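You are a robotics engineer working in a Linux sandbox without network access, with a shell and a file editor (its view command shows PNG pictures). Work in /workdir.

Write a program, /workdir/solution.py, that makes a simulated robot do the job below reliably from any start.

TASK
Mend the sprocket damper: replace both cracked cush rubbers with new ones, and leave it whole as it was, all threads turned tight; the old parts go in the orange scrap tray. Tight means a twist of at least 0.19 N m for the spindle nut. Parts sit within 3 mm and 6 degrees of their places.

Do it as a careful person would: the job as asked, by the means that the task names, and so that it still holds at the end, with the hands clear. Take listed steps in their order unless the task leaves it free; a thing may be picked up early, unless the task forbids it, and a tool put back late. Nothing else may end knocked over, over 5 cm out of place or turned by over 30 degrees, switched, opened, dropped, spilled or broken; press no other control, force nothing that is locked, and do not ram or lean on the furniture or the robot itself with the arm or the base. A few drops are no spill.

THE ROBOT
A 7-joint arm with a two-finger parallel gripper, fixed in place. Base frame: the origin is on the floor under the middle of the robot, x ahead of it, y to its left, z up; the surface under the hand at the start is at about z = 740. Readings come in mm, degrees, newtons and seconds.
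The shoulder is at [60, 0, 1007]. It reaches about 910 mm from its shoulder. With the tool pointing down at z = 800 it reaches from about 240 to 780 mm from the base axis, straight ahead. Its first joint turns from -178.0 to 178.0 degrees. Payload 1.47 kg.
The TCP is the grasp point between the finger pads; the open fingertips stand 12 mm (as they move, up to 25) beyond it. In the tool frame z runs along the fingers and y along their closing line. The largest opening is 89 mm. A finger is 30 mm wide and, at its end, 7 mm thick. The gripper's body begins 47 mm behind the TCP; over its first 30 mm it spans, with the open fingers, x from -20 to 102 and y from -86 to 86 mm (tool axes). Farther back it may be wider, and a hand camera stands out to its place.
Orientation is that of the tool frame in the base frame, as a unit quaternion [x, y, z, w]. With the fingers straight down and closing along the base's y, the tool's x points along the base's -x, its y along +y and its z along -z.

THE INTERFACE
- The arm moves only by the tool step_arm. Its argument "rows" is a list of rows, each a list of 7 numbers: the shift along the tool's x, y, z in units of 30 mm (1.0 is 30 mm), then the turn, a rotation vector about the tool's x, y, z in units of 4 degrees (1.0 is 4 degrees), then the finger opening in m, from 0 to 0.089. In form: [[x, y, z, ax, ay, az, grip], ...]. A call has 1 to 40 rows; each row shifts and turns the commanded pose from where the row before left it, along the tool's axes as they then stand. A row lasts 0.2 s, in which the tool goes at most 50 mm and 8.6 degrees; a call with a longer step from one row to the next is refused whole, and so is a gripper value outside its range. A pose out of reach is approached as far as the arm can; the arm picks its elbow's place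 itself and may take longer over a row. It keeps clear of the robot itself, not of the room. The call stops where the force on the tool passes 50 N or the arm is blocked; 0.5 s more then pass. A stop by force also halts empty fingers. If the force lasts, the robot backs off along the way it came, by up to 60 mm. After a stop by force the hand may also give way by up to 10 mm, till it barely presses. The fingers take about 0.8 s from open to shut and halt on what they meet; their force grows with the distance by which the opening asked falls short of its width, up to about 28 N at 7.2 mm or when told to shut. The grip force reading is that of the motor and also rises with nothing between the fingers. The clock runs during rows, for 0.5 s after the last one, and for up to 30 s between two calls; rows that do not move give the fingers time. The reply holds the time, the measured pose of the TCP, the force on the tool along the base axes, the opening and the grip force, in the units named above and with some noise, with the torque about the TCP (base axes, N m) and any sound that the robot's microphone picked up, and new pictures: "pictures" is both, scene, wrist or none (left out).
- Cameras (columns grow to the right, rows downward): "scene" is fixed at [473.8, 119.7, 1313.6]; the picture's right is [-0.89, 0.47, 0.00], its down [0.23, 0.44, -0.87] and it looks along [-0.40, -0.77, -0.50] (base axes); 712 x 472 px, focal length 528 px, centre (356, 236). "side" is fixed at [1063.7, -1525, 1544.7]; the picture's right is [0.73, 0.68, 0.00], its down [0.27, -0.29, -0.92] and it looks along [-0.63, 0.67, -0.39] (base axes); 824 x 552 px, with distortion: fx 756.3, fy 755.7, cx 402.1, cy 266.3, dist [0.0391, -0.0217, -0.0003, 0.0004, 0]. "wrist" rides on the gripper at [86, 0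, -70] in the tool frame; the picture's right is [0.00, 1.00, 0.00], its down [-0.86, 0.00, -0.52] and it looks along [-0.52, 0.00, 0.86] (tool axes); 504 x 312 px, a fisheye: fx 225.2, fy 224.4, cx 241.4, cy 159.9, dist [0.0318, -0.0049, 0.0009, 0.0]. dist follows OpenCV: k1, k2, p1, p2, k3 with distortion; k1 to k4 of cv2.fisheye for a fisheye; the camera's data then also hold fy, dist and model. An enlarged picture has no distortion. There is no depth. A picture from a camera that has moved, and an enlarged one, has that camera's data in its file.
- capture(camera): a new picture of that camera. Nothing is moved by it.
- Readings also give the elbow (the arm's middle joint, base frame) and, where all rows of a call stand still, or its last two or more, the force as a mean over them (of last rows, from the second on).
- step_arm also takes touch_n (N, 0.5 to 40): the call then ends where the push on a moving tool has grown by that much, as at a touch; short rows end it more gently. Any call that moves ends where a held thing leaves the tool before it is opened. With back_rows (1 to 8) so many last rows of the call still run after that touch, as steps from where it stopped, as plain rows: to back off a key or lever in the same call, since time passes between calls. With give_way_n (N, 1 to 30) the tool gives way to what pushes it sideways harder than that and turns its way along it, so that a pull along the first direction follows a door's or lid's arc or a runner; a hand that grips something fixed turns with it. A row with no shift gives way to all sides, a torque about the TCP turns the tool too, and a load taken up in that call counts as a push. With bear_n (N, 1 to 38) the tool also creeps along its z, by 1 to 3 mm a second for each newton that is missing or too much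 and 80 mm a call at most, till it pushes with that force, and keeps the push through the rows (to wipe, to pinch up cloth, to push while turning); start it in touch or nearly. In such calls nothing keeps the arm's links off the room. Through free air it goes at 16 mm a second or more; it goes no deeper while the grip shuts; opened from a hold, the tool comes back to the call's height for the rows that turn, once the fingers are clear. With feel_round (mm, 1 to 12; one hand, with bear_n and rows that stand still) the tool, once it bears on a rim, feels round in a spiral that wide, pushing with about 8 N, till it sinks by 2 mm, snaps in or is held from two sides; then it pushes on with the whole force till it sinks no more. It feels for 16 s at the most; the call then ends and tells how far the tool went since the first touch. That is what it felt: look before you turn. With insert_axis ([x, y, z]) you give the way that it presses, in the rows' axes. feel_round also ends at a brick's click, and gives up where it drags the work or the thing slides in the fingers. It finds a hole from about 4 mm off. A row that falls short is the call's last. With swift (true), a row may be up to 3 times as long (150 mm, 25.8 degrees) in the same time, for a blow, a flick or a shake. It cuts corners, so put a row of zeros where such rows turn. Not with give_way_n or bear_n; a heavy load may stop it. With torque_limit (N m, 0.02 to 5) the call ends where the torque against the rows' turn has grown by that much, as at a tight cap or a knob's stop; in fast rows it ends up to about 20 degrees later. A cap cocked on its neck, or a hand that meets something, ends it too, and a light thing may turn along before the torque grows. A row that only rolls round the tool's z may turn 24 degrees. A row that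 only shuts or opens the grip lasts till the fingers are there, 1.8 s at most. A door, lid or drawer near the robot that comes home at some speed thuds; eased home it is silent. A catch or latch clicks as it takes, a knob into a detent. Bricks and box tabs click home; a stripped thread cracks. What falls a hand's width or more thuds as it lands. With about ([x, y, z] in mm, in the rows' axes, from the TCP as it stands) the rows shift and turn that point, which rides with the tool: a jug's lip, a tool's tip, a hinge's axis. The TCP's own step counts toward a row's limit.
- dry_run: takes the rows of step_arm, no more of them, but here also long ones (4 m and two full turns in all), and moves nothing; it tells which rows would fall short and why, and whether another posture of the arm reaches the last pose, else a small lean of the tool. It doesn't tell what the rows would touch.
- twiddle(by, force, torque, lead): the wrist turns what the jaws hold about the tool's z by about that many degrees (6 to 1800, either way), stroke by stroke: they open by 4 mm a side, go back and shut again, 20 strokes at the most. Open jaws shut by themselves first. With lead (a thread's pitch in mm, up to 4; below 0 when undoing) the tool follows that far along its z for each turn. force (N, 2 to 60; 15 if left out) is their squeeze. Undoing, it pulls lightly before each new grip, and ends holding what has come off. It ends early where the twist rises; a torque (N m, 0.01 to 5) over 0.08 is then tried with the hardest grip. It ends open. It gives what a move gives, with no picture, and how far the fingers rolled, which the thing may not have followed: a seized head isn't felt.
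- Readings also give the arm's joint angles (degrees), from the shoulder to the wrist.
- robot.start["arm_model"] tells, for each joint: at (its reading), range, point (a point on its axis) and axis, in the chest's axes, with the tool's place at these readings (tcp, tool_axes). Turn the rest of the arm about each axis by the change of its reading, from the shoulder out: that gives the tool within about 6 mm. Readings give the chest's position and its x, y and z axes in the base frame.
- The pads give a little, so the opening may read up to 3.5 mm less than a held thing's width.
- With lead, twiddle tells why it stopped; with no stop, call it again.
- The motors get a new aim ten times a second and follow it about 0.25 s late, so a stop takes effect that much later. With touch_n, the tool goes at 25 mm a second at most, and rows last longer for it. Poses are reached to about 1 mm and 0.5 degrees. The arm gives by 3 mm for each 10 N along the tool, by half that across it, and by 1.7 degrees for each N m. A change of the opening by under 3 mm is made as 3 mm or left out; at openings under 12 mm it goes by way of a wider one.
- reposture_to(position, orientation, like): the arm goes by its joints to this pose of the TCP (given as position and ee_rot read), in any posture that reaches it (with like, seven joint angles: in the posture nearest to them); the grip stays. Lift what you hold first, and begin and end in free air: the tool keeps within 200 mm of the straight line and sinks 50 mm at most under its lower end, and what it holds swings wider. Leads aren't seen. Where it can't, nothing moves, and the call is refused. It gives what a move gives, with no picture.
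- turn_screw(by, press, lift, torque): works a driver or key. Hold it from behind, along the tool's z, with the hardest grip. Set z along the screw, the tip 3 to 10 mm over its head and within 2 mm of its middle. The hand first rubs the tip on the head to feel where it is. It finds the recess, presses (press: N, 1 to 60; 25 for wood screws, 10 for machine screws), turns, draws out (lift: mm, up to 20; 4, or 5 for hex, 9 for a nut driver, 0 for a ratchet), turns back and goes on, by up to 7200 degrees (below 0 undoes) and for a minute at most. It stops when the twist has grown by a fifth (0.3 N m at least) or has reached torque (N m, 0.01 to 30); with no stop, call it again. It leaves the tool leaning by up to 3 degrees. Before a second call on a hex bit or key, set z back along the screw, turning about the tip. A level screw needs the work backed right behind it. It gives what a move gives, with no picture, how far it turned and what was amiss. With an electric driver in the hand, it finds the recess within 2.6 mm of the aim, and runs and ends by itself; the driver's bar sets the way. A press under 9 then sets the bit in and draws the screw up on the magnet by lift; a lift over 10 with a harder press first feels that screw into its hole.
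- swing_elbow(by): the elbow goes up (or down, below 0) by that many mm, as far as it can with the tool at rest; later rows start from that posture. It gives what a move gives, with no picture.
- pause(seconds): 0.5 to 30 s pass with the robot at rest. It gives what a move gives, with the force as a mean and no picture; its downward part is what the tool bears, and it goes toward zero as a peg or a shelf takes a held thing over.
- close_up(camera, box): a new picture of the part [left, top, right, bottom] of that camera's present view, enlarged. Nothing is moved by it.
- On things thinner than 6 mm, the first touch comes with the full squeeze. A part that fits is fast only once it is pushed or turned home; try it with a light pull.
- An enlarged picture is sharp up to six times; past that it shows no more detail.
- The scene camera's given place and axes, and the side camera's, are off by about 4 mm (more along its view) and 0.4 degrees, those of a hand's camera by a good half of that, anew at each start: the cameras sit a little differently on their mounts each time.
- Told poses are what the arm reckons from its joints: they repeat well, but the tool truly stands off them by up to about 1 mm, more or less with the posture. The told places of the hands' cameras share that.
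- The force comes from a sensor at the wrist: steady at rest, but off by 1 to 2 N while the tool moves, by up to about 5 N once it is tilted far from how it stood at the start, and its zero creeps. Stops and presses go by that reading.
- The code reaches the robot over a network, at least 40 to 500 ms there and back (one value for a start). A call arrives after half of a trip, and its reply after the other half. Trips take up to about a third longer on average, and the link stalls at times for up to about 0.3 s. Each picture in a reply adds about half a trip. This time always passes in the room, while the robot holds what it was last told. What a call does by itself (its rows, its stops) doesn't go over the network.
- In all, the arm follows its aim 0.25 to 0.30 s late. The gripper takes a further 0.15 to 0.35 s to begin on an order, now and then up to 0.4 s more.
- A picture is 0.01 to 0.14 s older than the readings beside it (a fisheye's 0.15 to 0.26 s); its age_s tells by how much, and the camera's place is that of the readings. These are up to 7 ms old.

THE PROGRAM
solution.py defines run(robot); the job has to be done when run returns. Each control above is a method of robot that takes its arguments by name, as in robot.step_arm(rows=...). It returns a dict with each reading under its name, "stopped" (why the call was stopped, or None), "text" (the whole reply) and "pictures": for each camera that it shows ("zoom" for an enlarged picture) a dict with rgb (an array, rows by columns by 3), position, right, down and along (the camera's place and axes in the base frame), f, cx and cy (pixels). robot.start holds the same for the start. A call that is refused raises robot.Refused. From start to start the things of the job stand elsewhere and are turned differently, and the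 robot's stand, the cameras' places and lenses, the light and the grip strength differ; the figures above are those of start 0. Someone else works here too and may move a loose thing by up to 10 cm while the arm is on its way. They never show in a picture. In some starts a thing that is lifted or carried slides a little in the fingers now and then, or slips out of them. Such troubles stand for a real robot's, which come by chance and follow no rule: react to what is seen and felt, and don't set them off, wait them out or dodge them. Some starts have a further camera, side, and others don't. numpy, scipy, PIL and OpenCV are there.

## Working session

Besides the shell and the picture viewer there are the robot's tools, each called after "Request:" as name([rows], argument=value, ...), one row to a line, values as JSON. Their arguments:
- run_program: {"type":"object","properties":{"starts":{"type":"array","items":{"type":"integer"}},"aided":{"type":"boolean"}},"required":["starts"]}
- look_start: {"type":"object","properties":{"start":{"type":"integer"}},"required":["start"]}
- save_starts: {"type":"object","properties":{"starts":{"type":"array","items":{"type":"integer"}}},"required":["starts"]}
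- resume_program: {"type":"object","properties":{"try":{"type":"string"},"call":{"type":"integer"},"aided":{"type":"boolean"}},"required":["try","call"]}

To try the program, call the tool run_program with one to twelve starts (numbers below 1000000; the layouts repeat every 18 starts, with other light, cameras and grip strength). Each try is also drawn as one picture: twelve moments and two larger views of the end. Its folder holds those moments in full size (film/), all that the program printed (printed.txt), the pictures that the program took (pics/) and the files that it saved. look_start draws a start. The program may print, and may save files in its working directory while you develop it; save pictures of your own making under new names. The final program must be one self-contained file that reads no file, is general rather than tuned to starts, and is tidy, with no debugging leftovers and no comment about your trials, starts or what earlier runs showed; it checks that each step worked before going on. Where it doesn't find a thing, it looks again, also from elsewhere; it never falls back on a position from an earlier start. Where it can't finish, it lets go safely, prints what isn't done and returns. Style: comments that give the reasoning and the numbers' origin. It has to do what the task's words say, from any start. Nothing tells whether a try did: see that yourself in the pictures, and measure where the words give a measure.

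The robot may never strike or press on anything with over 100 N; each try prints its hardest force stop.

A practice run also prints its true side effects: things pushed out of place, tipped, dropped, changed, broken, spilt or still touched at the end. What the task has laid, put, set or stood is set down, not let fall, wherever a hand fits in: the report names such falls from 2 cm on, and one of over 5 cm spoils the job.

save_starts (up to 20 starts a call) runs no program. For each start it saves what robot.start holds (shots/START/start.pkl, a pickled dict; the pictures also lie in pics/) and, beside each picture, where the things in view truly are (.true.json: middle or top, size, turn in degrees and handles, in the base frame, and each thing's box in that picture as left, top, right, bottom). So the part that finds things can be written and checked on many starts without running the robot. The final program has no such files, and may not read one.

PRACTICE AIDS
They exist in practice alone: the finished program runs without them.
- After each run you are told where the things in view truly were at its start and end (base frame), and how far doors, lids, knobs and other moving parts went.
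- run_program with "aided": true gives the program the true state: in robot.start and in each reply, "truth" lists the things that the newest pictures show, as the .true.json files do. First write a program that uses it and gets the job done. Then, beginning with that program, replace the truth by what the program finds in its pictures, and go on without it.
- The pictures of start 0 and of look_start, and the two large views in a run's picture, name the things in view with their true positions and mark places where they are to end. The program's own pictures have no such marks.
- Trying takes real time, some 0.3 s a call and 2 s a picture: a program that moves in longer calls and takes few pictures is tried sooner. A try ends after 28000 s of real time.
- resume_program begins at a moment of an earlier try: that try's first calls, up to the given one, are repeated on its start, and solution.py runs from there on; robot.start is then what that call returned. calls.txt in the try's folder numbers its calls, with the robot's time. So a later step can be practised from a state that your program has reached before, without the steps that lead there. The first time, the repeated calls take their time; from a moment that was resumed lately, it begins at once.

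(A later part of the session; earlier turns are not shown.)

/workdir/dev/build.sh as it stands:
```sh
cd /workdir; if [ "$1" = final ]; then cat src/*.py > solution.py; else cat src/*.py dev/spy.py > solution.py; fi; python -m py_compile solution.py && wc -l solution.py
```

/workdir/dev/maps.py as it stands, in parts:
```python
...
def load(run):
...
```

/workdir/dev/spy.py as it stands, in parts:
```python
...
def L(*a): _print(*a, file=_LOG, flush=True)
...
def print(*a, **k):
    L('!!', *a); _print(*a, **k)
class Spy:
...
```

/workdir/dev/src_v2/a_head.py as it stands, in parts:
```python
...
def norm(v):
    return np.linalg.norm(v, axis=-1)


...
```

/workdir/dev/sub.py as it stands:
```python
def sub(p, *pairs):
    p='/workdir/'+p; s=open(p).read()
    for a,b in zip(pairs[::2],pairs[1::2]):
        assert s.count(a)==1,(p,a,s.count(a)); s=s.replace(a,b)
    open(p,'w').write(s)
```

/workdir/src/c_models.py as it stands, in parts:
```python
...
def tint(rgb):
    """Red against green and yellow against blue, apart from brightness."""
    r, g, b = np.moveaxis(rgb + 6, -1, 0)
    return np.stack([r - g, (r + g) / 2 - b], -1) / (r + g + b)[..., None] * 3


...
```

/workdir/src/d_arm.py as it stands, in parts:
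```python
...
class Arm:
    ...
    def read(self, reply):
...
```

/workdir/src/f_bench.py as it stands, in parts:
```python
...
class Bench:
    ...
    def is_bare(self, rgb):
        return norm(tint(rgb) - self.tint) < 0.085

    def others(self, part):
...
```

View /workdir/pics/m.png

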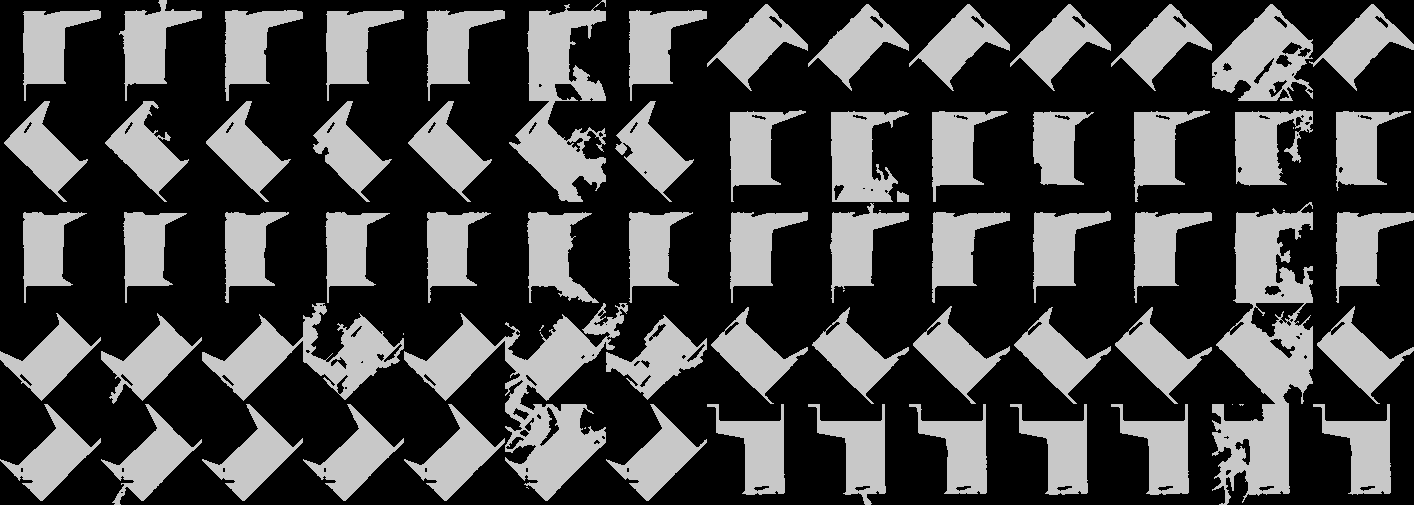

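```bash
cd /workdir && python - <<'EOF'
exec(open('dev/sub.py').read())
sub('src/f_bench.py','''        return norm(tint(rgb) - self.tint) < 0.085
''','''        """The bench is greenish. So is white paper once its red is over-exposed, hence the second test."""
        return (norm(tint(rgb) - self.tint) < 0.085) & (rgb[..., 0] < 235)
''')
EOF
OMP_NUM_THREADS=1 python dev/r9.py
```

```text
100 2 +   0 -   0 ok 0.7|2 + 680 -  79 ok 0.7|2 + 318 -  85 ok 0.7|2 +  61 -  30 ok 0.7|2 + 128 -   4 ok 0.7|2 + 314 -  45 ok 0.7|2 + 176 -  80 ok 0.7
110 2 +   0 -   0 ok 0.7|2 +  60 - 150 ok 0.7|2 + 138 -  26 ok 0.7|2 +  12 -  33 ok 0.7|2 +  76 -   0 ok 0.7|2 + 255 -  87 ok 0.7|2 +  76 -  60 ok 0.7
112 2 +   0 -   0 ok 0.7|2 +  93 - 106 ok 0.7|2 + 208 -  11 ok 0.7|2 +  98 - 803 ok 0.7|2 +  56 -   0 ok 0.7|2 + 164 -3357 ok 0.7|2 +  54 - 690 ok 0.7
114 2 +   0 -   0 ok 0.7|2 + 149 -  65 ok 0.7|2 + 234 -  23 ok 0.7|2 +  28 -1556 ok 0.7|2 +  79 -   4 ok 0.7|2 +  97 -4844 ok 0.7|2 +  65 - 613 ok 0.7
116 2 +   0 -   0 ok 0.7|2 +  31 -  63 ok 0.7|2 + 295 -  54 ok 0.7|2 +  60 -  26 ok 0.7|2 + 119 -   2 ok 0.7|2 + 175 - 267 ok 0.7|2 +  77 -  51 ok 0.7
118 2 +   0 -   0 ok 0.7|2 + 301 - 145 ok 0.7|2 + 244 -  64 ok 0.7|2 +  27 -  27 ok 0.7|2 + 105 -   4 ok 0.7|2 + 438 -  45 ok 0.7|2 + 111 -  94 ok 0.7
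120 2 +   0 -   0 ok 0.7|2 + 629 - 106 ok 0.7|2 + 158 - 124 ok 0.7|1 +3237 -4184 ok 0.4|2 +  41 -  15 ok 0.7|2 + 150 -7485 BACK 0.5|2 +4704 -1346 ok 0.6
122 2 +   0 -   0 ok 0.7|2 +  28 - 114 ok 0.7|2 + 205 -  19 ok 0.7|2 + 117 -  17 ok 0.7|2 + 110 -   6 ok 0.7|2 + 214 - 202 ok 0.7|2 +  91 -  36 ok 0.7
124 2 +   0 -   0 ok 0.7|2 + 688 - 142 ok 0.7|2 + 219 -  30 ok 0.7|2 +  51 -  43 ok 0.5|2 +  99 -   4 ok 0.7|2 + 308 - 142 ok 0.7|2 + 124 -  51 ok 0.7
126 2 +   0 -   0 ok 0.6|2 + 405 - 155 ok 0.6|2 + 183 -  57 ok 0.6|2 +  15 -  45 ok 0.6|2 +  66 -   1 ok 0.6|2 + 289 -  79 ok 0.6|2 +  96 -  60 ok 0.6
```

View /workdir/pics/m.png

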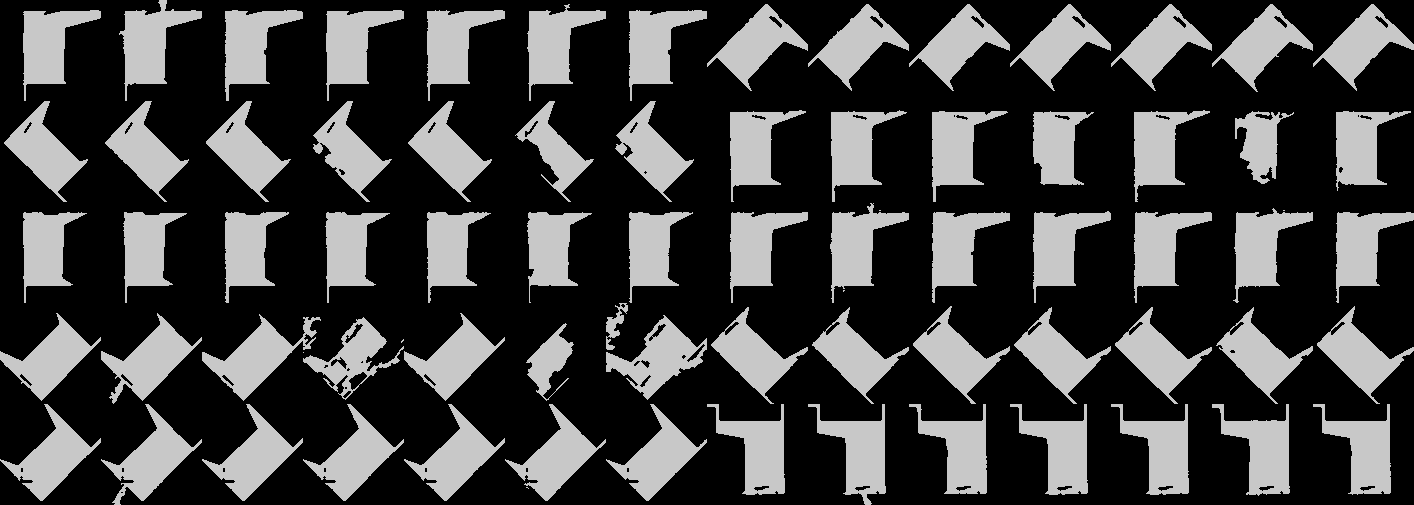

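```bash
cd /workdir && cat > dev/lens.py <<'EOF'

# ---------------- dev: a bad wrist camera, by the start's place ----------------
_CASTS = [(1.8, 1.8, 1.8), (.45, .45, .45), (1.75, 1.25, .95)]
_getattr = Spy.__getattr__; _gain = []
def _tone(r):
    for k, p in (r.get('pictures') or {}).items():
        if k in ('wrist', 'zoom'): p['rgb'] = np.clip(np.asarray(p['rgb'], np.float32) * _gain[0], 0, 255).astype(np.uint8)
    return r
Spy.__getattr__ = lambda s, name: (lambda **kw: _tone(_getattr(s, name)(**kw)))
_run2 = run
def run(robot):
    _gain.append(np.array(_CASTS[PICK(robot.start)])); L('CAST', _gain); _tone(robot.start); _run2(robot)
EOF
sh dev/build.sh
```

```text
1699 solution.py
```

Request:
run_program(starts=[120,522], aided=true)

```text
start 120: the program ran to its end; ended at 1024 s after 331 calls; force stops 0; side effects: none; picture: runs/041_start120/film.png
truly, at the start (base frame, mm): black cush rubber middle [388.0, -40.0, 753.0], turned 107.0 degrees; black cush rubber middle [535.0, -322.0, 819.0], turned 135.0 degrees; black cush rubber middle [423.0, -80.0, 753.0], turned -134.0 degrees; black cush rubber middle [452.0, -309.0, 819.0], turned 135.0 degrees; sprocket carrier middle [492.0, -329.0, 840.0], turned 135.0 degrees; wheel spacer middle [492.0, -329.0, 874.0], turned 135.0 degrees; spindle washer middle [492.0, -329.0, 884.0], turned 135.0 degrees; spindle nut middle [492.0, -329.0, 893.0], turned 135.0 degrees; cracked cush rubber middle [511.0, -368.0, 819.0], turned 135.0 degrees; cracked cush rubber middle [498.0, -285.0, 819.0], turned 135.0 degrees; w scrap top [356.0, -173.0, 744.0], turned 140.0 degrees; sprocket damper leaflet middle [349.0, -487.0, 873.0], turned 135.0 degrees
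truly, at the end (base frame, mm): black cush rubber middle [499.0, -286.0, 819.0], turned 105.0 degrees; black cush rubber middle [535.0, -322.0, 819.0], turned 135.0 degrees; black cush rubber middle [512.0, -368.0, 819.0], turned -49.0 degrees; black cush rubber middle [452.0, -309.0, 819.0], turned 135.0 degrees; sprocket carrier middle [492.0, -329.0, 840.0], turned 135.0 degrees; wheel spacer middle [491.0, -329.0, 874.0], turned -132.0 degrees; spindle washer middle [492.0, -329.0, 884.0], turned -164.0 degrees; spindle nut middle [492.0, -329.0, 893.0], turned 95.0 degrees; cracked cush rubber middle [339.0, -158.0, 757.0], turned 127.0 degrees; cracked cush rubber middle [378.0, -192.0, 757.0], turned -135.0 degrees; w scrap top [356.0, -173.0, 744.0], turned 140.0 degrees; orange scrap tray middle [356.0, -173.0, 755.0], turned 140.0 degrees; sprocket damper leaflet middle [349.0, -487.0, 873.0], turned 135.0 degrees
new rubber: the fingers did not come down beside it
Done: both rubbers are replaced, the nut is tight, and the old rubbers are in the tray.

start 522: the program ran to its end; ended at 1006 s after 330 calls; force stops 0; side effects: none; picture: runs/041_start522/film.png
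truly, at the start (base frame, mm): black cush rubber middle [193.0, -469.0, 753.0], turned -89.0 degrees; black cush rubber middle [100.0, -606.0, 819.0], turned 90.0 degrees; black cush rubber middle [205.0, -296.0, 753.0], turned -70.0 degrees; black cush rubber middle [51.0, -538.0, 819.0], turned 90.0 degrees; sprocket carrier middle [65.0, -580.0, 840.0], turned 90.0 degrees; wheel spacer middle [65.0, -580.0, 874.0], turned 90.0 degrees; spindle washer middle [65.0, -580.0, 884.0], turned 90.0 degrees; spindle nut middle [65.0, -580.0, 893.0], turned 90.0 degrees; cracked cush rubber middle [51.0, -622.0, 819.0], turned 90.0 degrees; cracked cush rubber middle [100.0, -554.0, 819.0], turned 90.0 degrees; w scrap top [89.0, -394.0, 744.0], turned 86.0 degrees; sprocket damper leaflet middle [-136.0, -497.0, 873.0], turned 90.0 degrees; orange scrap tray middle [89.0, -394.0, 755.0], turned 86.0 degrees
truly, at the end (base frame, mm): black cush rubber middle [100.0, -555.0, 819.0], turned -45.0 degrees; black cush rubber middle [100.0, -606.0, 819.0], turned 90.0 degrees; black cush rubber middle [51.0, -622.0, 819.0], turned -99.0 degrees; black cush rubber middle [51.0, -538.0, 819.0], turned 90.0 degrees; sprocket carrier middle [65.0, -580.0, 840.0], turned 90.0 degrees; wheel spacer middle [65.0, -580.0, 874.0], turned 104.0 degrees; spindle washer middle [65.0, -580.0, 884.0], turned 12.0 degrees; spindle nut middle [65.0, -580.0, 893.0], turned -162.0 degrees; cracked cush rubber middle [92.0, -370.0, 757.0], turned 72.0 degrees; cracked cush rubber middle [87.0, -422.0, 757.0], turned 175.0 degrees; w scrap top [89.0, -394.0, 744.0], turned 86.0 degrees; orange scrap tray middle [89.0, -394.0, 755.0], turned 86.0 degrees; sprocket damper leaflet middle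 [-136.0, -497.0, 873.0], turned 90.0 degrees
new rubber: the fingers shut to 0.0 mm
Done: both rubbers are replaced, the nut is tight, and the old rubbers are in the tray.
```

```bash
cd /workdir && grep -B7 -A1 '!! new' runs/041_start120/log.txt | cut -c1-170; grep -h FOUND runs/041_start120/log.txt; for s in 120 522; do grep SIGHT runs/041_start$s/log.txt | awk '{for(i=1;i<=NF;i++) if($i=="scores") printf "%s:%s ", $2, $(i+1)}'; echo; done
python - <<'EOF'
import pickle
for s in (1,5,9): print(s,pickle.load(open(f'/workdir/shots/{s}/start.pkl','rb'))['position'])
EOF
```

```text
> pick_up new rubber #140 t471
  HEAD 335 room 19 [388.2 -41.5 740.4]
      #141 t473 step 6  [388.4, -41.2, 966.5] F [0.3, 0.2, 0.3] gap 42.4 0.1 q1 -4 q7 16.3 ez 1291  
      #142 t475 step 7  [387.6, -40.8, 854.4] F [-0.2, 0.0, 0.1] gap 42.4 0.0 q1 -4 q7 16.7 ez 1302  
  SIGHT new rubber scores 0.89 0.05 [387.4 -40.  740.4   0. ] ('true', [388.0, -40.0, 753.0], 0, 'err', array([-0.6, -0. ]))
      #144 t477 step 5  [387.2, -40.1, 797.5] F [-0.2, 0.0, 0.3] gap 42.4 0.0 q1 -5 q7 17.5 ez 1303  
      #145 t479 step 6 {'touch_n': 4} [387.4, -39.2, 789.6] F [0.0, 0.1, 1.5] gap 42.4 0.0 q1 -5 q7 18.0 ez 1304 row 4: TOUCH now lies on the row's line, as far along as 
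!! new rubber: the fingers did not come down beside it
      #146 t487 step 18 {'touch_n': 20} [387.3, -40.4, 965.5] F [-0.2, -0.2, 0.2] gap 42.4 0.0 q1 -4 q7 16.6 ez 1290  
  FOUND new rubber score 0.85 loose [354.7 -58.7 753.7] tilt 3 ('true', [355.0, -58.0, 753.0], 0, 'err', array([-0.3, -0.7,  0.7]))
  FOUND ON SEAT carrier True [ 491.7 -329.5  814.4    8.4] seat [ 491.7 -329.5  814.4    8.7] score 0.75
nut:0.98 washer:0.95 spacer:0.93 carrier:0.81 cracked:0.88 new:0.89 new:0.92 new:0.92 spacer:0.98 washer:0.95 nut:0.83 cracked:0.88 cracked:0.84 
nut:0.95 spacer:0.85 cracked:0.84 cracked:0.83 new:0.88 new:0.90 new:0.88 spacer:0.96 washer:0.94 nut:0.94 cracked:0.86 
1 [180.0, -468.1, 1063.9]
5 [32.7, -367.1, 1109.9]
9 [-114.1, 463.5, 1134.9]
```

```bash
cd /workdir && (cat src/*.py dev/spy.py dev/lens.py; echo "PICK = lambda s: 0 if s['position'][0] > 100 else 1 if s['position'][0] > 0 else 2") > solution.py && python -m py_compile solution.py
```

```text
(no output)
```

Request:
run_program(starts=[1,5,9], aided=true)

```text
start 1: the program ran to its end; ended at 927 s after 310 calls; force stops 0; side effects: none; picture: runs/042_start1/film.png
truly, at the start (base frame, mm): black cush rubber middle [274.0, -343.0, 753.0], turned 85.0 degrees; black cush rubber middle [506.0, -399.0, 819.0], turned 180.0 degrees; black cush rubber middle [462.0, -289.0, 753.0], turned 10.0 degrees; black cush rubber middle [438.0, -449.0, 819.0], turned 180.0 degrees; sprocket carrier middle [480.0, -435.0, 840.0], turned 180.0 degrees; wheel spacer middle [480.0, -435.0, 874.0], turned 180.0 degrees; spindle washer middle [480.0, -435.0, 884.0], turned -180.0 degrees; spindle nut middle [480.0, -435.0, 893.0], turned -180.0 degrees; cracked cush rubber middle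 [454.0, -399.0, 819.0], turned 180.0 degrees; w scrap top [260.0, -463.0, 744.0], turned -179.0 degrees; orange scrap tray middle [260.0, -463.0, 755.0], turned -179.0 degrees; sprocket damper leaflet middle [431.0, -647.0, 873.0], turned 179.0 degrees
truly, at the end (base frame, mm): black cush rubber middle [522.0, -449.0, 819.0], turned 64.0 degrees; black cush rubber middle [506.0, -399.0, 819.0], turned -180.0 degrees; black cush rubber middle [455.0, -400.0, 819.0], turned 0.0 degrees; black cush rubber middle [438.0, -449.0, 819.0], turned 180.0 degrees; sprocket carrier middle [480.0, -435.0, 840.0], turned 179.0 degrees; wheel spacer middle [480.0, -435.0, 874.0], turned 178.0 degrees; spindle washer middle [481.0, -435.0, 884.0], turned -148.0 degrees; spindle nut middle [480.0, -435.0, 893.0], turned -66.0 degrees; cracked cush rubber middle [289.0, -466.0, 757.0], turned 166.0 degrees; cracked cush rubber middle [232.0, -465.0, 757.0], turned 24.0 degrees; w scrap top [260.0, -463.0, 744.0], turned -179.0 degrees; orange scrap tray middle [260.0, -463.0, 755.0], turned -179.0 degrees; sprocket damper leaflet middle [431.0, -647.0, 873.0], turned 179.0 degrees
Done: both rubbers are replaced, the nut is tight, and the old rubbers are in the tray.

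start 5: the program ran to its end; ended at 963 s after 310 calls; force stops 0; side effects: none; picture: runs/042_start5/film.png
truly, at the start (base frame, mm): black cush rubber middle [228.0, -327.0, 753.0], turned 54.0 degrees; black cush rubber middle [506.0, -400.0, 819.0], turned 180.0 degrees; black cush rubber middle [284.0, -313.0, 753.0], turned 163.0 degrees; black cush rubber middle [438.0, -449.0, 819.0], turned 180.0 degrees; sprocket carrier middle [480.0, -435.0, 840.0], turned 180.0 degrees; wheel spacer middle [480.0, -435.0, 874.0], turned 180.0 degrees; spindle washer middle [480.0, -435.0, 884.0], turned 180.0 degrees; spindle nut middle [480.0, -435.0, 893.0], turned 180.0 degrees; cracked cush rubber middle [454.0, -399.0, 819.0], turned 180.0 degrees; w scrap top [276.0, -471.0, 744.0], turned 168.0 degrees; orange scrap tray middle [276.0, -471.0, 755.0], turned 168.0 degrees
truly, at the end (base frame, mm): black cush rubber middle [522.0, -449.0, 819.0], turned 148.0 degrees; black cush rubber middle [506.0, -400.0, 819.0], turned 180.0 degrees; black cush rubber middle [454.0, -400.0, 819.0], turned -93.0 degrees; black cush rubber middle [438.0, -449.0, 819.0], turned 180.0 degrees; sprocket carrier middle [480.0, -435.0, 840.0], turned 180.0 degrees; wheel spacer middle [479.0, -435.0, 874.0], turned 176.0 degrees; spindle washer middle [480.0, -435.0, 884.0], turned -140.0 degrees; spindle nut middle [480.0, -435.0, 893.0], turned -67.0 degrees; cracked cush rubber middle [244.0, -466.0, 757.0], turned -23.0 degrees; cracked cush rubber middle [300.0, -479.0, 757.0], turned 14.0 degrees; w scrap top [276.0, -471.0, 744.0], turned 168.0 degrees; orange scrap tray middle [276.0, -471.0, 755.0], turned 168.0 degrees; sprocket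 damper leaflet middle [519.0, -652.0, 873.0], turned -180.0 degrees
Done: both rubbers are replaced, the nut is tight, and the old rubbers are in the tray.

start 9: the program ran to its end; ended at 905 s after 313 calls; force stops 0; side effects: none; picture: runs/042_start9/film.png
truly, at the start (base frame, mm): black cush rubber middle [324.0, 432.0, 753.0], turned -77.0 degrees; black cush rubber middle [44.0, 549.0, 819.0], turned 0.0 degrees; black cush rubber middle [158.0, 460.0, 753.0], turned -71.0 degrees; black cush rubber middle [112.0, 599.0, 819.0], turned 0.0 degrees; sprocket carrier middle [70.0, 585.0, 840.0], turned 0.0 degrees; wheel spacer middle [70.0, 585.0, 874.0], turned 0.0 degrees; spindle washer middle [70.0, 585.0, 884.0], turned 0.0 degrees; spindle nut middle [70.0, 585.0, 893.0], turned 0.0 degrees; cracked cush rubber middle [96.0, 549.0, 819.0], turned 0.0 degrees; w scrap top [280.0, 559.0, 744.0], turned -131.0 degrees
truly, at the end (base frame, mm): black cush rubber middle [96.0, 550.0, 819.0], turned -106.0 degrees; black cush rubber middle [44.0, 549.0, 819.0], turned 0.0 degrees; black cush rubber middle [28.0, 599.0, 819.0], turned 34.0 degrees; black cush rubber middle [112.0, 599.0, 819.0], turned 0.0 degrees; sprocket carrier middle [70.0, 585.0, 840.0], turned 0.0 degrees; wheel spacer middle [70.0, 585.0, 874.0], turned 1.0 degrees; spindle washer middle [70.0, 585.0, 884.0], turned 1.0 degrees; spindle nut middle [70.0, 585.0, 893.0], turned 99.0 degrees; cracked cush rubber middle [261.0, 539.0, 757.0], turned 95.0 degrees; cracked cush rubber middle [298.0, 580.0, 757.0], turned 74.0 degrees; w scrap top [280.0, 559.0, 744.0], turned -131.0 degrees; orange scrap tray middle [280.0, 559.0, 755.0], turned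 -131.0 degrees; sprocket damper leaflet middle [70.0, 801.0, 873.0], turned 0.0 degrees
Done: both rubbers are replaced, the nut is tight, and the old rubbers are in the tray.
```

```bash
cd /workdir && for s in 1 5 9; do grep -E 'CAST|SURVEY|ON SEAT' runs/042_start$s/log.txt | cut -c1-120; grep SIGHT runs/042_start$s/log.txt | awk '{for(i=1;i<=NF;i++) if($i=="scores") printf "%s:%s ", $2, $(i+1)}'; echo; done; cat src/*.py dev/spy.py dev/hard.py > solution.py; python -m py_compile solution.py
```

```text
CAST [array([1.8, 1.8, 1.8])]
  SURVEY z 739.4 mount [ 1.2  0.1 -5.1  0.2  0.  -0. ] hub [ 479.7 -434.8] [-0.3  0.2] tray [ 258.7 -460.5  739.4    0.9
  FOUND ON SEAT carrier True [ 479.7 -434.8  813.4   53.2] seat [ 479.7 -434.8  813.4   53.8] score 0.65
nut:0.78 spacer:0.80 cracked:0.77 cracked:0.83 new:0.87 new:0.83 spacer:0.93 nut:0.98 cracked:0.85 cracked:0.89 
CAST [array([0.5, 0.5, 0.5])]
  SURVEY z 741.1 mount [-0.5  0.4  0.3  0.3  0.1 -0. ] hub [ 479.3 -435.7] [-0.7 -0.7] tray [ 275.1 -473.   741.1  168. 
  FOUND ON SEAT carrier True [ 479.3 -435.7  815.1   53.9] seat [ 479.3 -435.7  815.1   54.1] score 0.56
nut:0.69 washer:0.86 spacer:0.73 cracked:0.82 cracked:0.85 new:0.87 new:0.83 spacer:0.92 nut:0.98 cracked:0.83 cracked:0.84 
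CAST [array([1.8, 1.2, 0.9])]
  SURVEY z 740.0 mount [ 1.2  0.3  0.3  0.4  0.1 -0. ] hub [ 70.1 583.1] [ 0.1 -1.9] tray [276.4 559.7 740.   48.9] spar
  FOUND ON SEAT carrier True [ 70.1 583.1 814.   17.9] seat [ 70.1 583.1 814.   17.9] score 0.58
nut:0.92 spacer:0.72 cracked:0.87 cracked:0.87 new:0.87 spacer:0.97 nut:0.99 cracked:0.88 cracked:0.87 
```

Request:
run_program(starts=[2,7], aided=true)

```text
start 2: the program ran to its end; ended at 1972 s after 742 calls; force stops 0; side effects: none; picture: runs/043_start2/film.png
truly, at the start (base frame, mm): black cush rubber middle [421.0, 49.0, 753.0], turned 73.0 degrees; black cush rubber middle [420.0, 286.0, 819.0], turned -45.0 degrees; black cush rubber middle [409.0, 126.0, 753.0], turned 167.0 degrees; black cush rubber middle [502.0, 273.0, 819.0], turned -45.0 degrees; sprocket carrier middle [463.0, 293.0, 840.0], turned -45.0 degrees; wheel spacer middle [463.0, 293.0, 874.0], turned -45.0 degrees; spindle washer middle [463.0, 293.0, 884.0], turned -45.0 degrees; spindle nut middle [463.0, 293.0, 893.0], turned -45.0 degrees; cracked cush rubber middle [456.0, 250.0, 819.0], turned -45.0 degrees; w scrap top [562.0, 124.0, 744.0], turned -48.0 degrees; sprocket damper leaflet middle [598.0, 443.0, 873.0], turned -47.0 degrees; orange scrap tray middle [562.0, 124.0, 755.0], turned -48.0 degrees
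truly, at the end (base frame, mm): black cush rubber middle [456.0, 250.0, 819.0], turned 37.0 degrees; black cush rubber middle [420.0, 287.0, 819.0], turned -45.0 degrees; black cush rubber middle [443.0, 333.0, 819.0], turned 117.0 degrees; black cush rubber middle [502.0, 273.0, 819.0], turned -45.0 degrees; sprocket carrier middle [463.0, 293.0, 840.0], turned -46.0 degrees; wheel spacer middle [464.0, 293.0, 874.0], turned 125.0 degrees; spindle washer middle [463.0, 293.0, 884.0], turned -106.0 degrees; spindle nut middle [463.0, 293.0, 893.0], turned -36.0 degrees; cracked cush rubber middle [581.0, 107.0, 757.0], turned -5.0 degrees; cracked cush rubber middle [562.0, 160.0, 757.0], turned 40.0 degrees; w scrap top [562.0, 124.0, 744.0], turned -47.0 degrees; orange scrap tray middle [562.0, 124.0, 755.0], turned -47.0 degrees; sprocket damper leaflet middle [601.0, 448.0, 873.0], turned -48.0 degrees
nut: DROP
nut: it does not stand where it was
spacer: DROP
spacer: the fingers did not come down beside it
washer: DROP
nut: DROP
Done: both rubbers are replaced, the nut is tight, and the old rubbers are in the tray.

start 7: the program ran to its end; ended at 660 s after 204 calls; force stops 0; side effects: none; picture: runs/043_start7/film.png
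truly, at the start (base frame, mm): black cush rubber middle [291.0, 327.0, 753.0], turned 165.0 degrees; black cush rubber middle [399.0, 506.0, 819.0], turned -90.0 degrees; black cush rubber middle [244.0, 215.0, 753.0], turned 167.0 degrees; black cush rubber middle [449.0, 438.0, 819.0], turned -90.0 degrees; sprocket carrier middle [435.0, 480.0, 840.0], turned -90.0 degrees; wheel spacer middle [435.0, 480.0, 874.0], turned -90.0 degrees; spindle washer middle [435.0, 480.0, 884.0], turned -90.0 degrees; spindle nut middle [435.0, 480.0, 893.0], turned -90.0 degrees; cracked cush rubber middle [399.0, 454.0, 819.0], turned -90.0 degrees; w scrap top [448.0, 292.0, 744.0], turned 123.0 degrees
truly, at the end (base frame, mm): black cush rubber middle [291.0, 327.0, 753.0], turned 165.0 degrees; black cush rubber middle [400.0, 506.0, 819.0], turned -90.0 degrees; black cush rubber middle [244.0, 215.0, 753.0], turned 167.0 degrees; black cush rubber middle [448.0, 438.0, 819.0], turned -90.0 degrees; sprocket carrier middle [435.0, 480.0, 840.0], turned -91.0 degrees; wheel spacer middle [435.0, 480.0, 874.0], turned -91.0 degrees; spindle washer middle [435.0, 480.0, 884.0], turned -91.0 degrees; spindle nut middle [539.0, 502.0, 747.0], turned 175.0 degrees; cracked cush rubber middle [399.0, 454.0, 819.0], turned -90.0 degrees; w scrap top [448.0, 292.0, 744.0], turned 123.0 degrees; sprocket damper leaflet middle [657.0, 525.0, 873.0], turned -91.0 degrees; orange scrap tray middle [448.0, 292.0, 755.0], turned 123.0 degrees; engine leaflet middle [866.0, 650.0, 873.0], turned 90.0 degrees
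nut: the arm fell short of its aim
nut: something is in the way
nut: something is in the way
nut: something is in the way
nut: something is in the way
nut: the arm fell short of its aim
nut: something is in the way
nut: something is in the way
nut: the arm fell short of its aim
nut: the hand is caught under something
nut: the hand is caught under something
nut: the hand is caught under something
nut: the hand is caught under something
Not done: the nut could not be brought to its place. the new rubber is not fitted; the new rubber is not fitted; the carrier is not fitted; the spacer is not fitted; the washer is not fitted; the nut is not fitted
```

```bash
cd /workdir && grep -vE 'step (2|3|4|5|6|7) +\[.*gap 8[89]' runs/043_start7/log.txt | sed -n '/DROP nut/,$p' | grep -vE 'GUESS|> (find|hunt)|gap 8[89]' | cut -c1-190 | awk 'NR<=32 || NR>=72' | head -80
```

```text
  DROP nut behind [535.6 516.6 782.7]
      #39 t254 step 1  [536.1, 516.6, 811.4] F [-0.2, -0.1, -0.1] gap 40.3 0.0 q1 -4 q7 25.1 ez 1110  
      #40 t256 step 5  [536.1, 516.6, 811.3] F [0.0, -0.2, 0.0] gap 40.3 0.1 q1 -4 q7 25.1 ez 1110  
      #41 t261 step 9 {'touch_n': 10} [542.4, 522.7, 907.8] F [-0.2, -0.1, -0.1] gap 40.3 0.0 q1 -2 q7 23.7 ez 1083  out of reach, approached as far as the arm can: row 6 (row 6: the arm is 
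!! nut: the arm fell short of its aim
      #42 t263 step 5 {'touch_n': 20} [541.9, 522.2, 956.2] F [-0.2, -0.4, -0.4] gap 40.3 0.1 q1 -3 q7 24.4 ez 1166  
  FOUND nut score 0.88 loose [538.2 504.9 746.4] tilt 2 ('true', [538.0, 505.0, 747.0], 0, 'err', array([ 0.2, -0.1, -0.6]))
> pick_up nut #60 t299
  HEAD 385 room -18 [538.2 504.9 740.2]
> salvage nut #60 t299
> slide nut #60 t299
      #61 t303 step 15  [538.7, 500.1, 964.9] F [-0.4, 0.1, -0.1] gap 0.0 22.4 q1 -9 q7 14.6 ez 1193  
      #62 t311 step 34 {'touch_n': 5} [538.0, 500.4, 799.6] F [-1.6, 1.0, 2.4] gap 0.0 21.9 q1 -10 q7 12.7 ez 1160  
      #63 t312 step 2  [538.1, 499.9, 799.2] F [-1.8, 0.5, 2.4] gap 0.0 21.9 q1 -10 q7 12.7 ez 1160  
      #64 t313 step 16 {'touch_n': 2} [538.6, 499.0, 798.8] F [-1.6, -0.6, 0.0] gap 0.0 21.5 q1 -10 q7 12.4 ez 1159 row 3: TOUCH now lies on the row's line, as far along as the 
!! nut: something is in the way
      #65 t320 step 16 {'touch_n': 20} [539.1, 499.0, 954.0] F [-0.1, -0.1, -0.4] gap 0.0 22.0 q1 -10 q7 14.3 ez 1194  
  FOUND nut score 0.90 loose [538.3 504.8 746.8] tilt 0 ('true', [538.0, 505.0, 747.0], 0, 'err', array([ 0.3, -0.2, -0.2]))
> pick_up nut #83 t356
  HEAD 385 room -18 [538.3 504.8 740.2]
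> salvage nut #83 t356
> slide nut #83 t356
      #84 t360 step 15  [538.6, 500.3, 964.6] F [0.0, -0.5, -0.4] gap 0.0 22.5 q1 -10 q7 14.7 ez 1193  
      #85 t368 step 34 {'touch_n': 5} [539.2, 499.5, 802.1] F [-0.3, -0.2, -0.3] gap 0.0 22.8 q1 -10 q7 12.9 ez 1160 row 34: TOUCH now lies on the row's line, as far along as th 
!! nut: something is in the way
      #86 t374 step 16 {'touch_n': 20} [539.5, 499.7, 954.3] F [-0.1, 0.0, -0.3] gap 0.0 22.6 q1 -10 q7 14.7 ez 1193  
  FOUND nut score 0.89 loose [538.3 504.9 746.7] tilt 0 ('true', [538.0, 505.0, 747.0], 0, 'err', array([ 0.3, -0.1, -0.3]))
> pick_up nut #104 t409
  HEAD 385 room -18 [538.3 504.9 740.2]
> salvage nut #104 t409
> slide nut #104 t409
      #105 t413 step 13  [534.9, 501.1, 965.4] F [-0.1, 0.1, -0.1] gap 0.0 22.9 q1 -4 q7 34.4 ez 1213  
> salvage nut #193 t624
> slide nut #193 t624
      #194 t629 step 15  [538.3, 504.4, 963.8] F [0.0, -0.4, 0.0] gap 0.0 22.9 q1 -5 q7 4.5 ez 1172  
      #195 t636 step 33 {'touch_n': 5} [538.6, 505.1, 798.2] F [0.0, -0.5, 0.1] gap 0.0 23.0 q1 -5 q7 5.3 ez 1118  
      #196 t637 step 2  [538.6, 505.1, 798.7] F [0.1, -0.1, 0.2] gap 0.0 22.8 q1 -5 q7 5.3 ez 1120  
      #197 t640 step 15 {'touch_n': 2} [538.3, 505.1, 779.6] F [0.3, -0.2, 0.8] gap 0.0 22.3 q1 -5 q7 5.4 ez 1112 row 11: TOUCH now lies on the row's line, as far along as th 
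      #198 t642 step 6 {'bear_n': 6} [539.7, 499.8, 779.8] F [6.3, 18.0, 4.2] gap 0.0 22.9 q1 -5 q7 6.1 ez 1112  
  salvage WAY OUT [  2.6 -14.8   0. ]
      #199 t644 step 5  [543.3, 491.3, 790.2] F [11.3, 12.3, -5.5] gap 0.0 22.8 q1 -4 q7 6.1 ez 1119  
!! nut: the arm fell short of its aim
      #200 t645 step 17 {'touch_n': 20} [541.0, 489.9, 795.7] F [2.7, 4.6, -1.7] gap 0.0 22.8 q1 -4 q7 6.4 ez 1122 row 3: TOUCH now lies on the row's line, as far along as the 
!! nut: the hand is caught under something
      #201 t647 step 16 {'touch_n': 20} [541.1, 489.9, 797.0] F [3.9, 4.1, -2.0] gap 0.0 23.1 q1 -4 q7 6.8 ez 1122 row 2: TOUCH now lies on the row's line, as far along as the 
!! nut: the hand is caught under something
      #202 t648 step 16 {'touch_n': 20} [541.4, 489.4, 798.8] F [3.4, 4.4, -2.1] gap 0.0 22.7 q1 -4 q7 7.3 ez 1123 row 2: TOUCH now lies on the row's line, as far along as the 
!! nut: the hand is caught under something
      #203 t650 step 16 {'touch_n': 20} [540.9, 488.9, 801.8] F [-0.4, -0.4, 0.1] gap 0.0 23.0 q1 -4 q7 7.5 ez 1125 row 3: TOUCH now lies on the row's line, as far along as the 
!! nut: the hand is caught under something
!! Not done: the nut could not be brought to its place. the new rubber is not fitted; the new rubber is not fitted; the carrier is not fitted; the spacer is not fitted; the washer is not fit
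> stand_down #203 t650
      #204 t659 step 11 {'touch_n': 20} [538.4, 491.8, 1019.3] F [-0.1, -0.2, 0.0] gap 0.0 22.2 q1 -4 q7 6.2 ez 1193  
```

View /workdir/runs/043_start7/film.png

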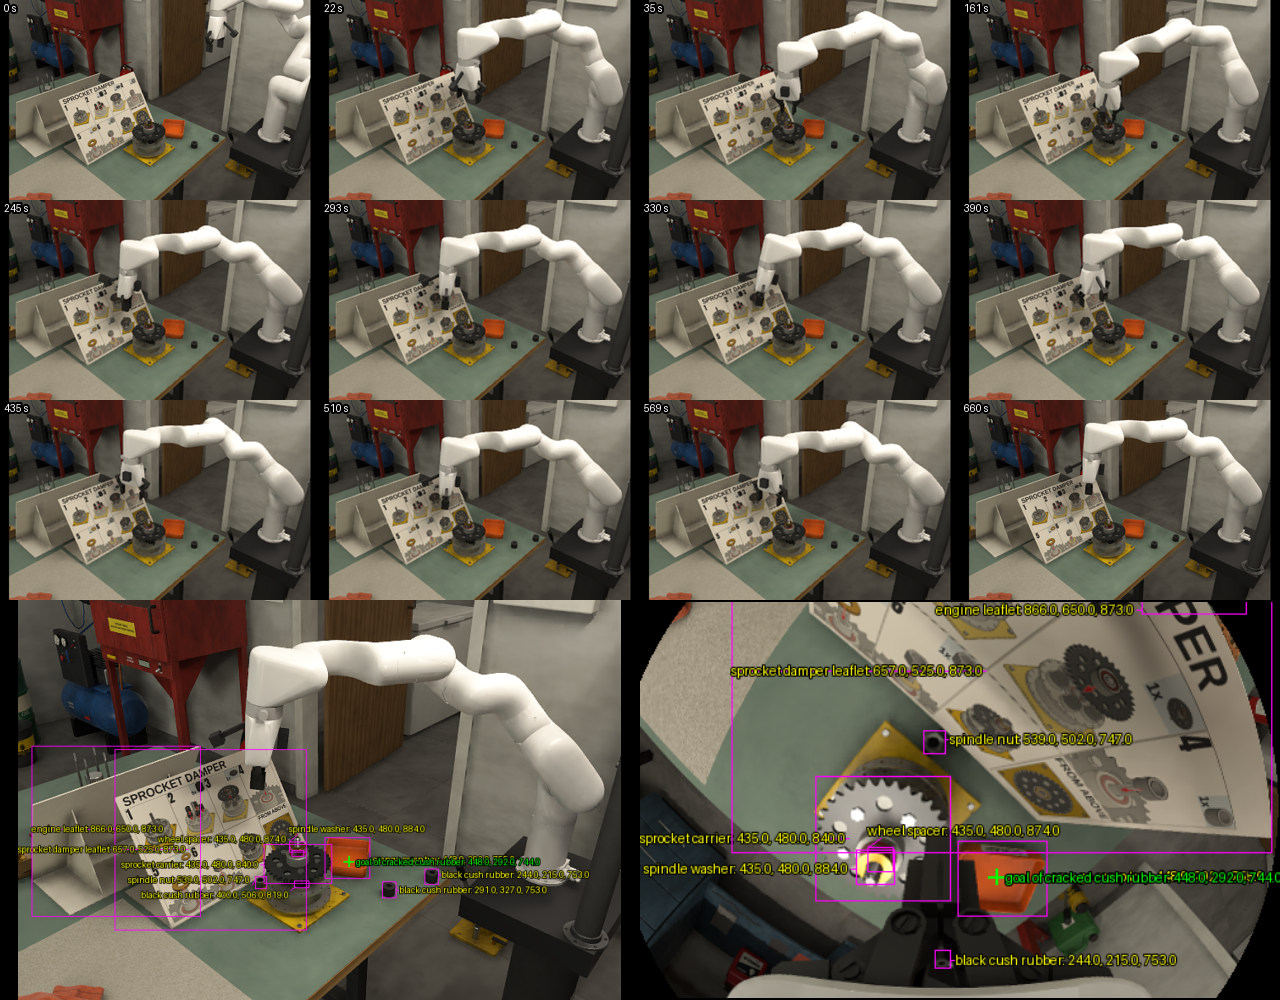

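```bash
cd /workdir && rm -rf dev/src_v3 && cp -r src dev/src_v3 && sh dev/build.sh
```

```text
1699 solution.py
```

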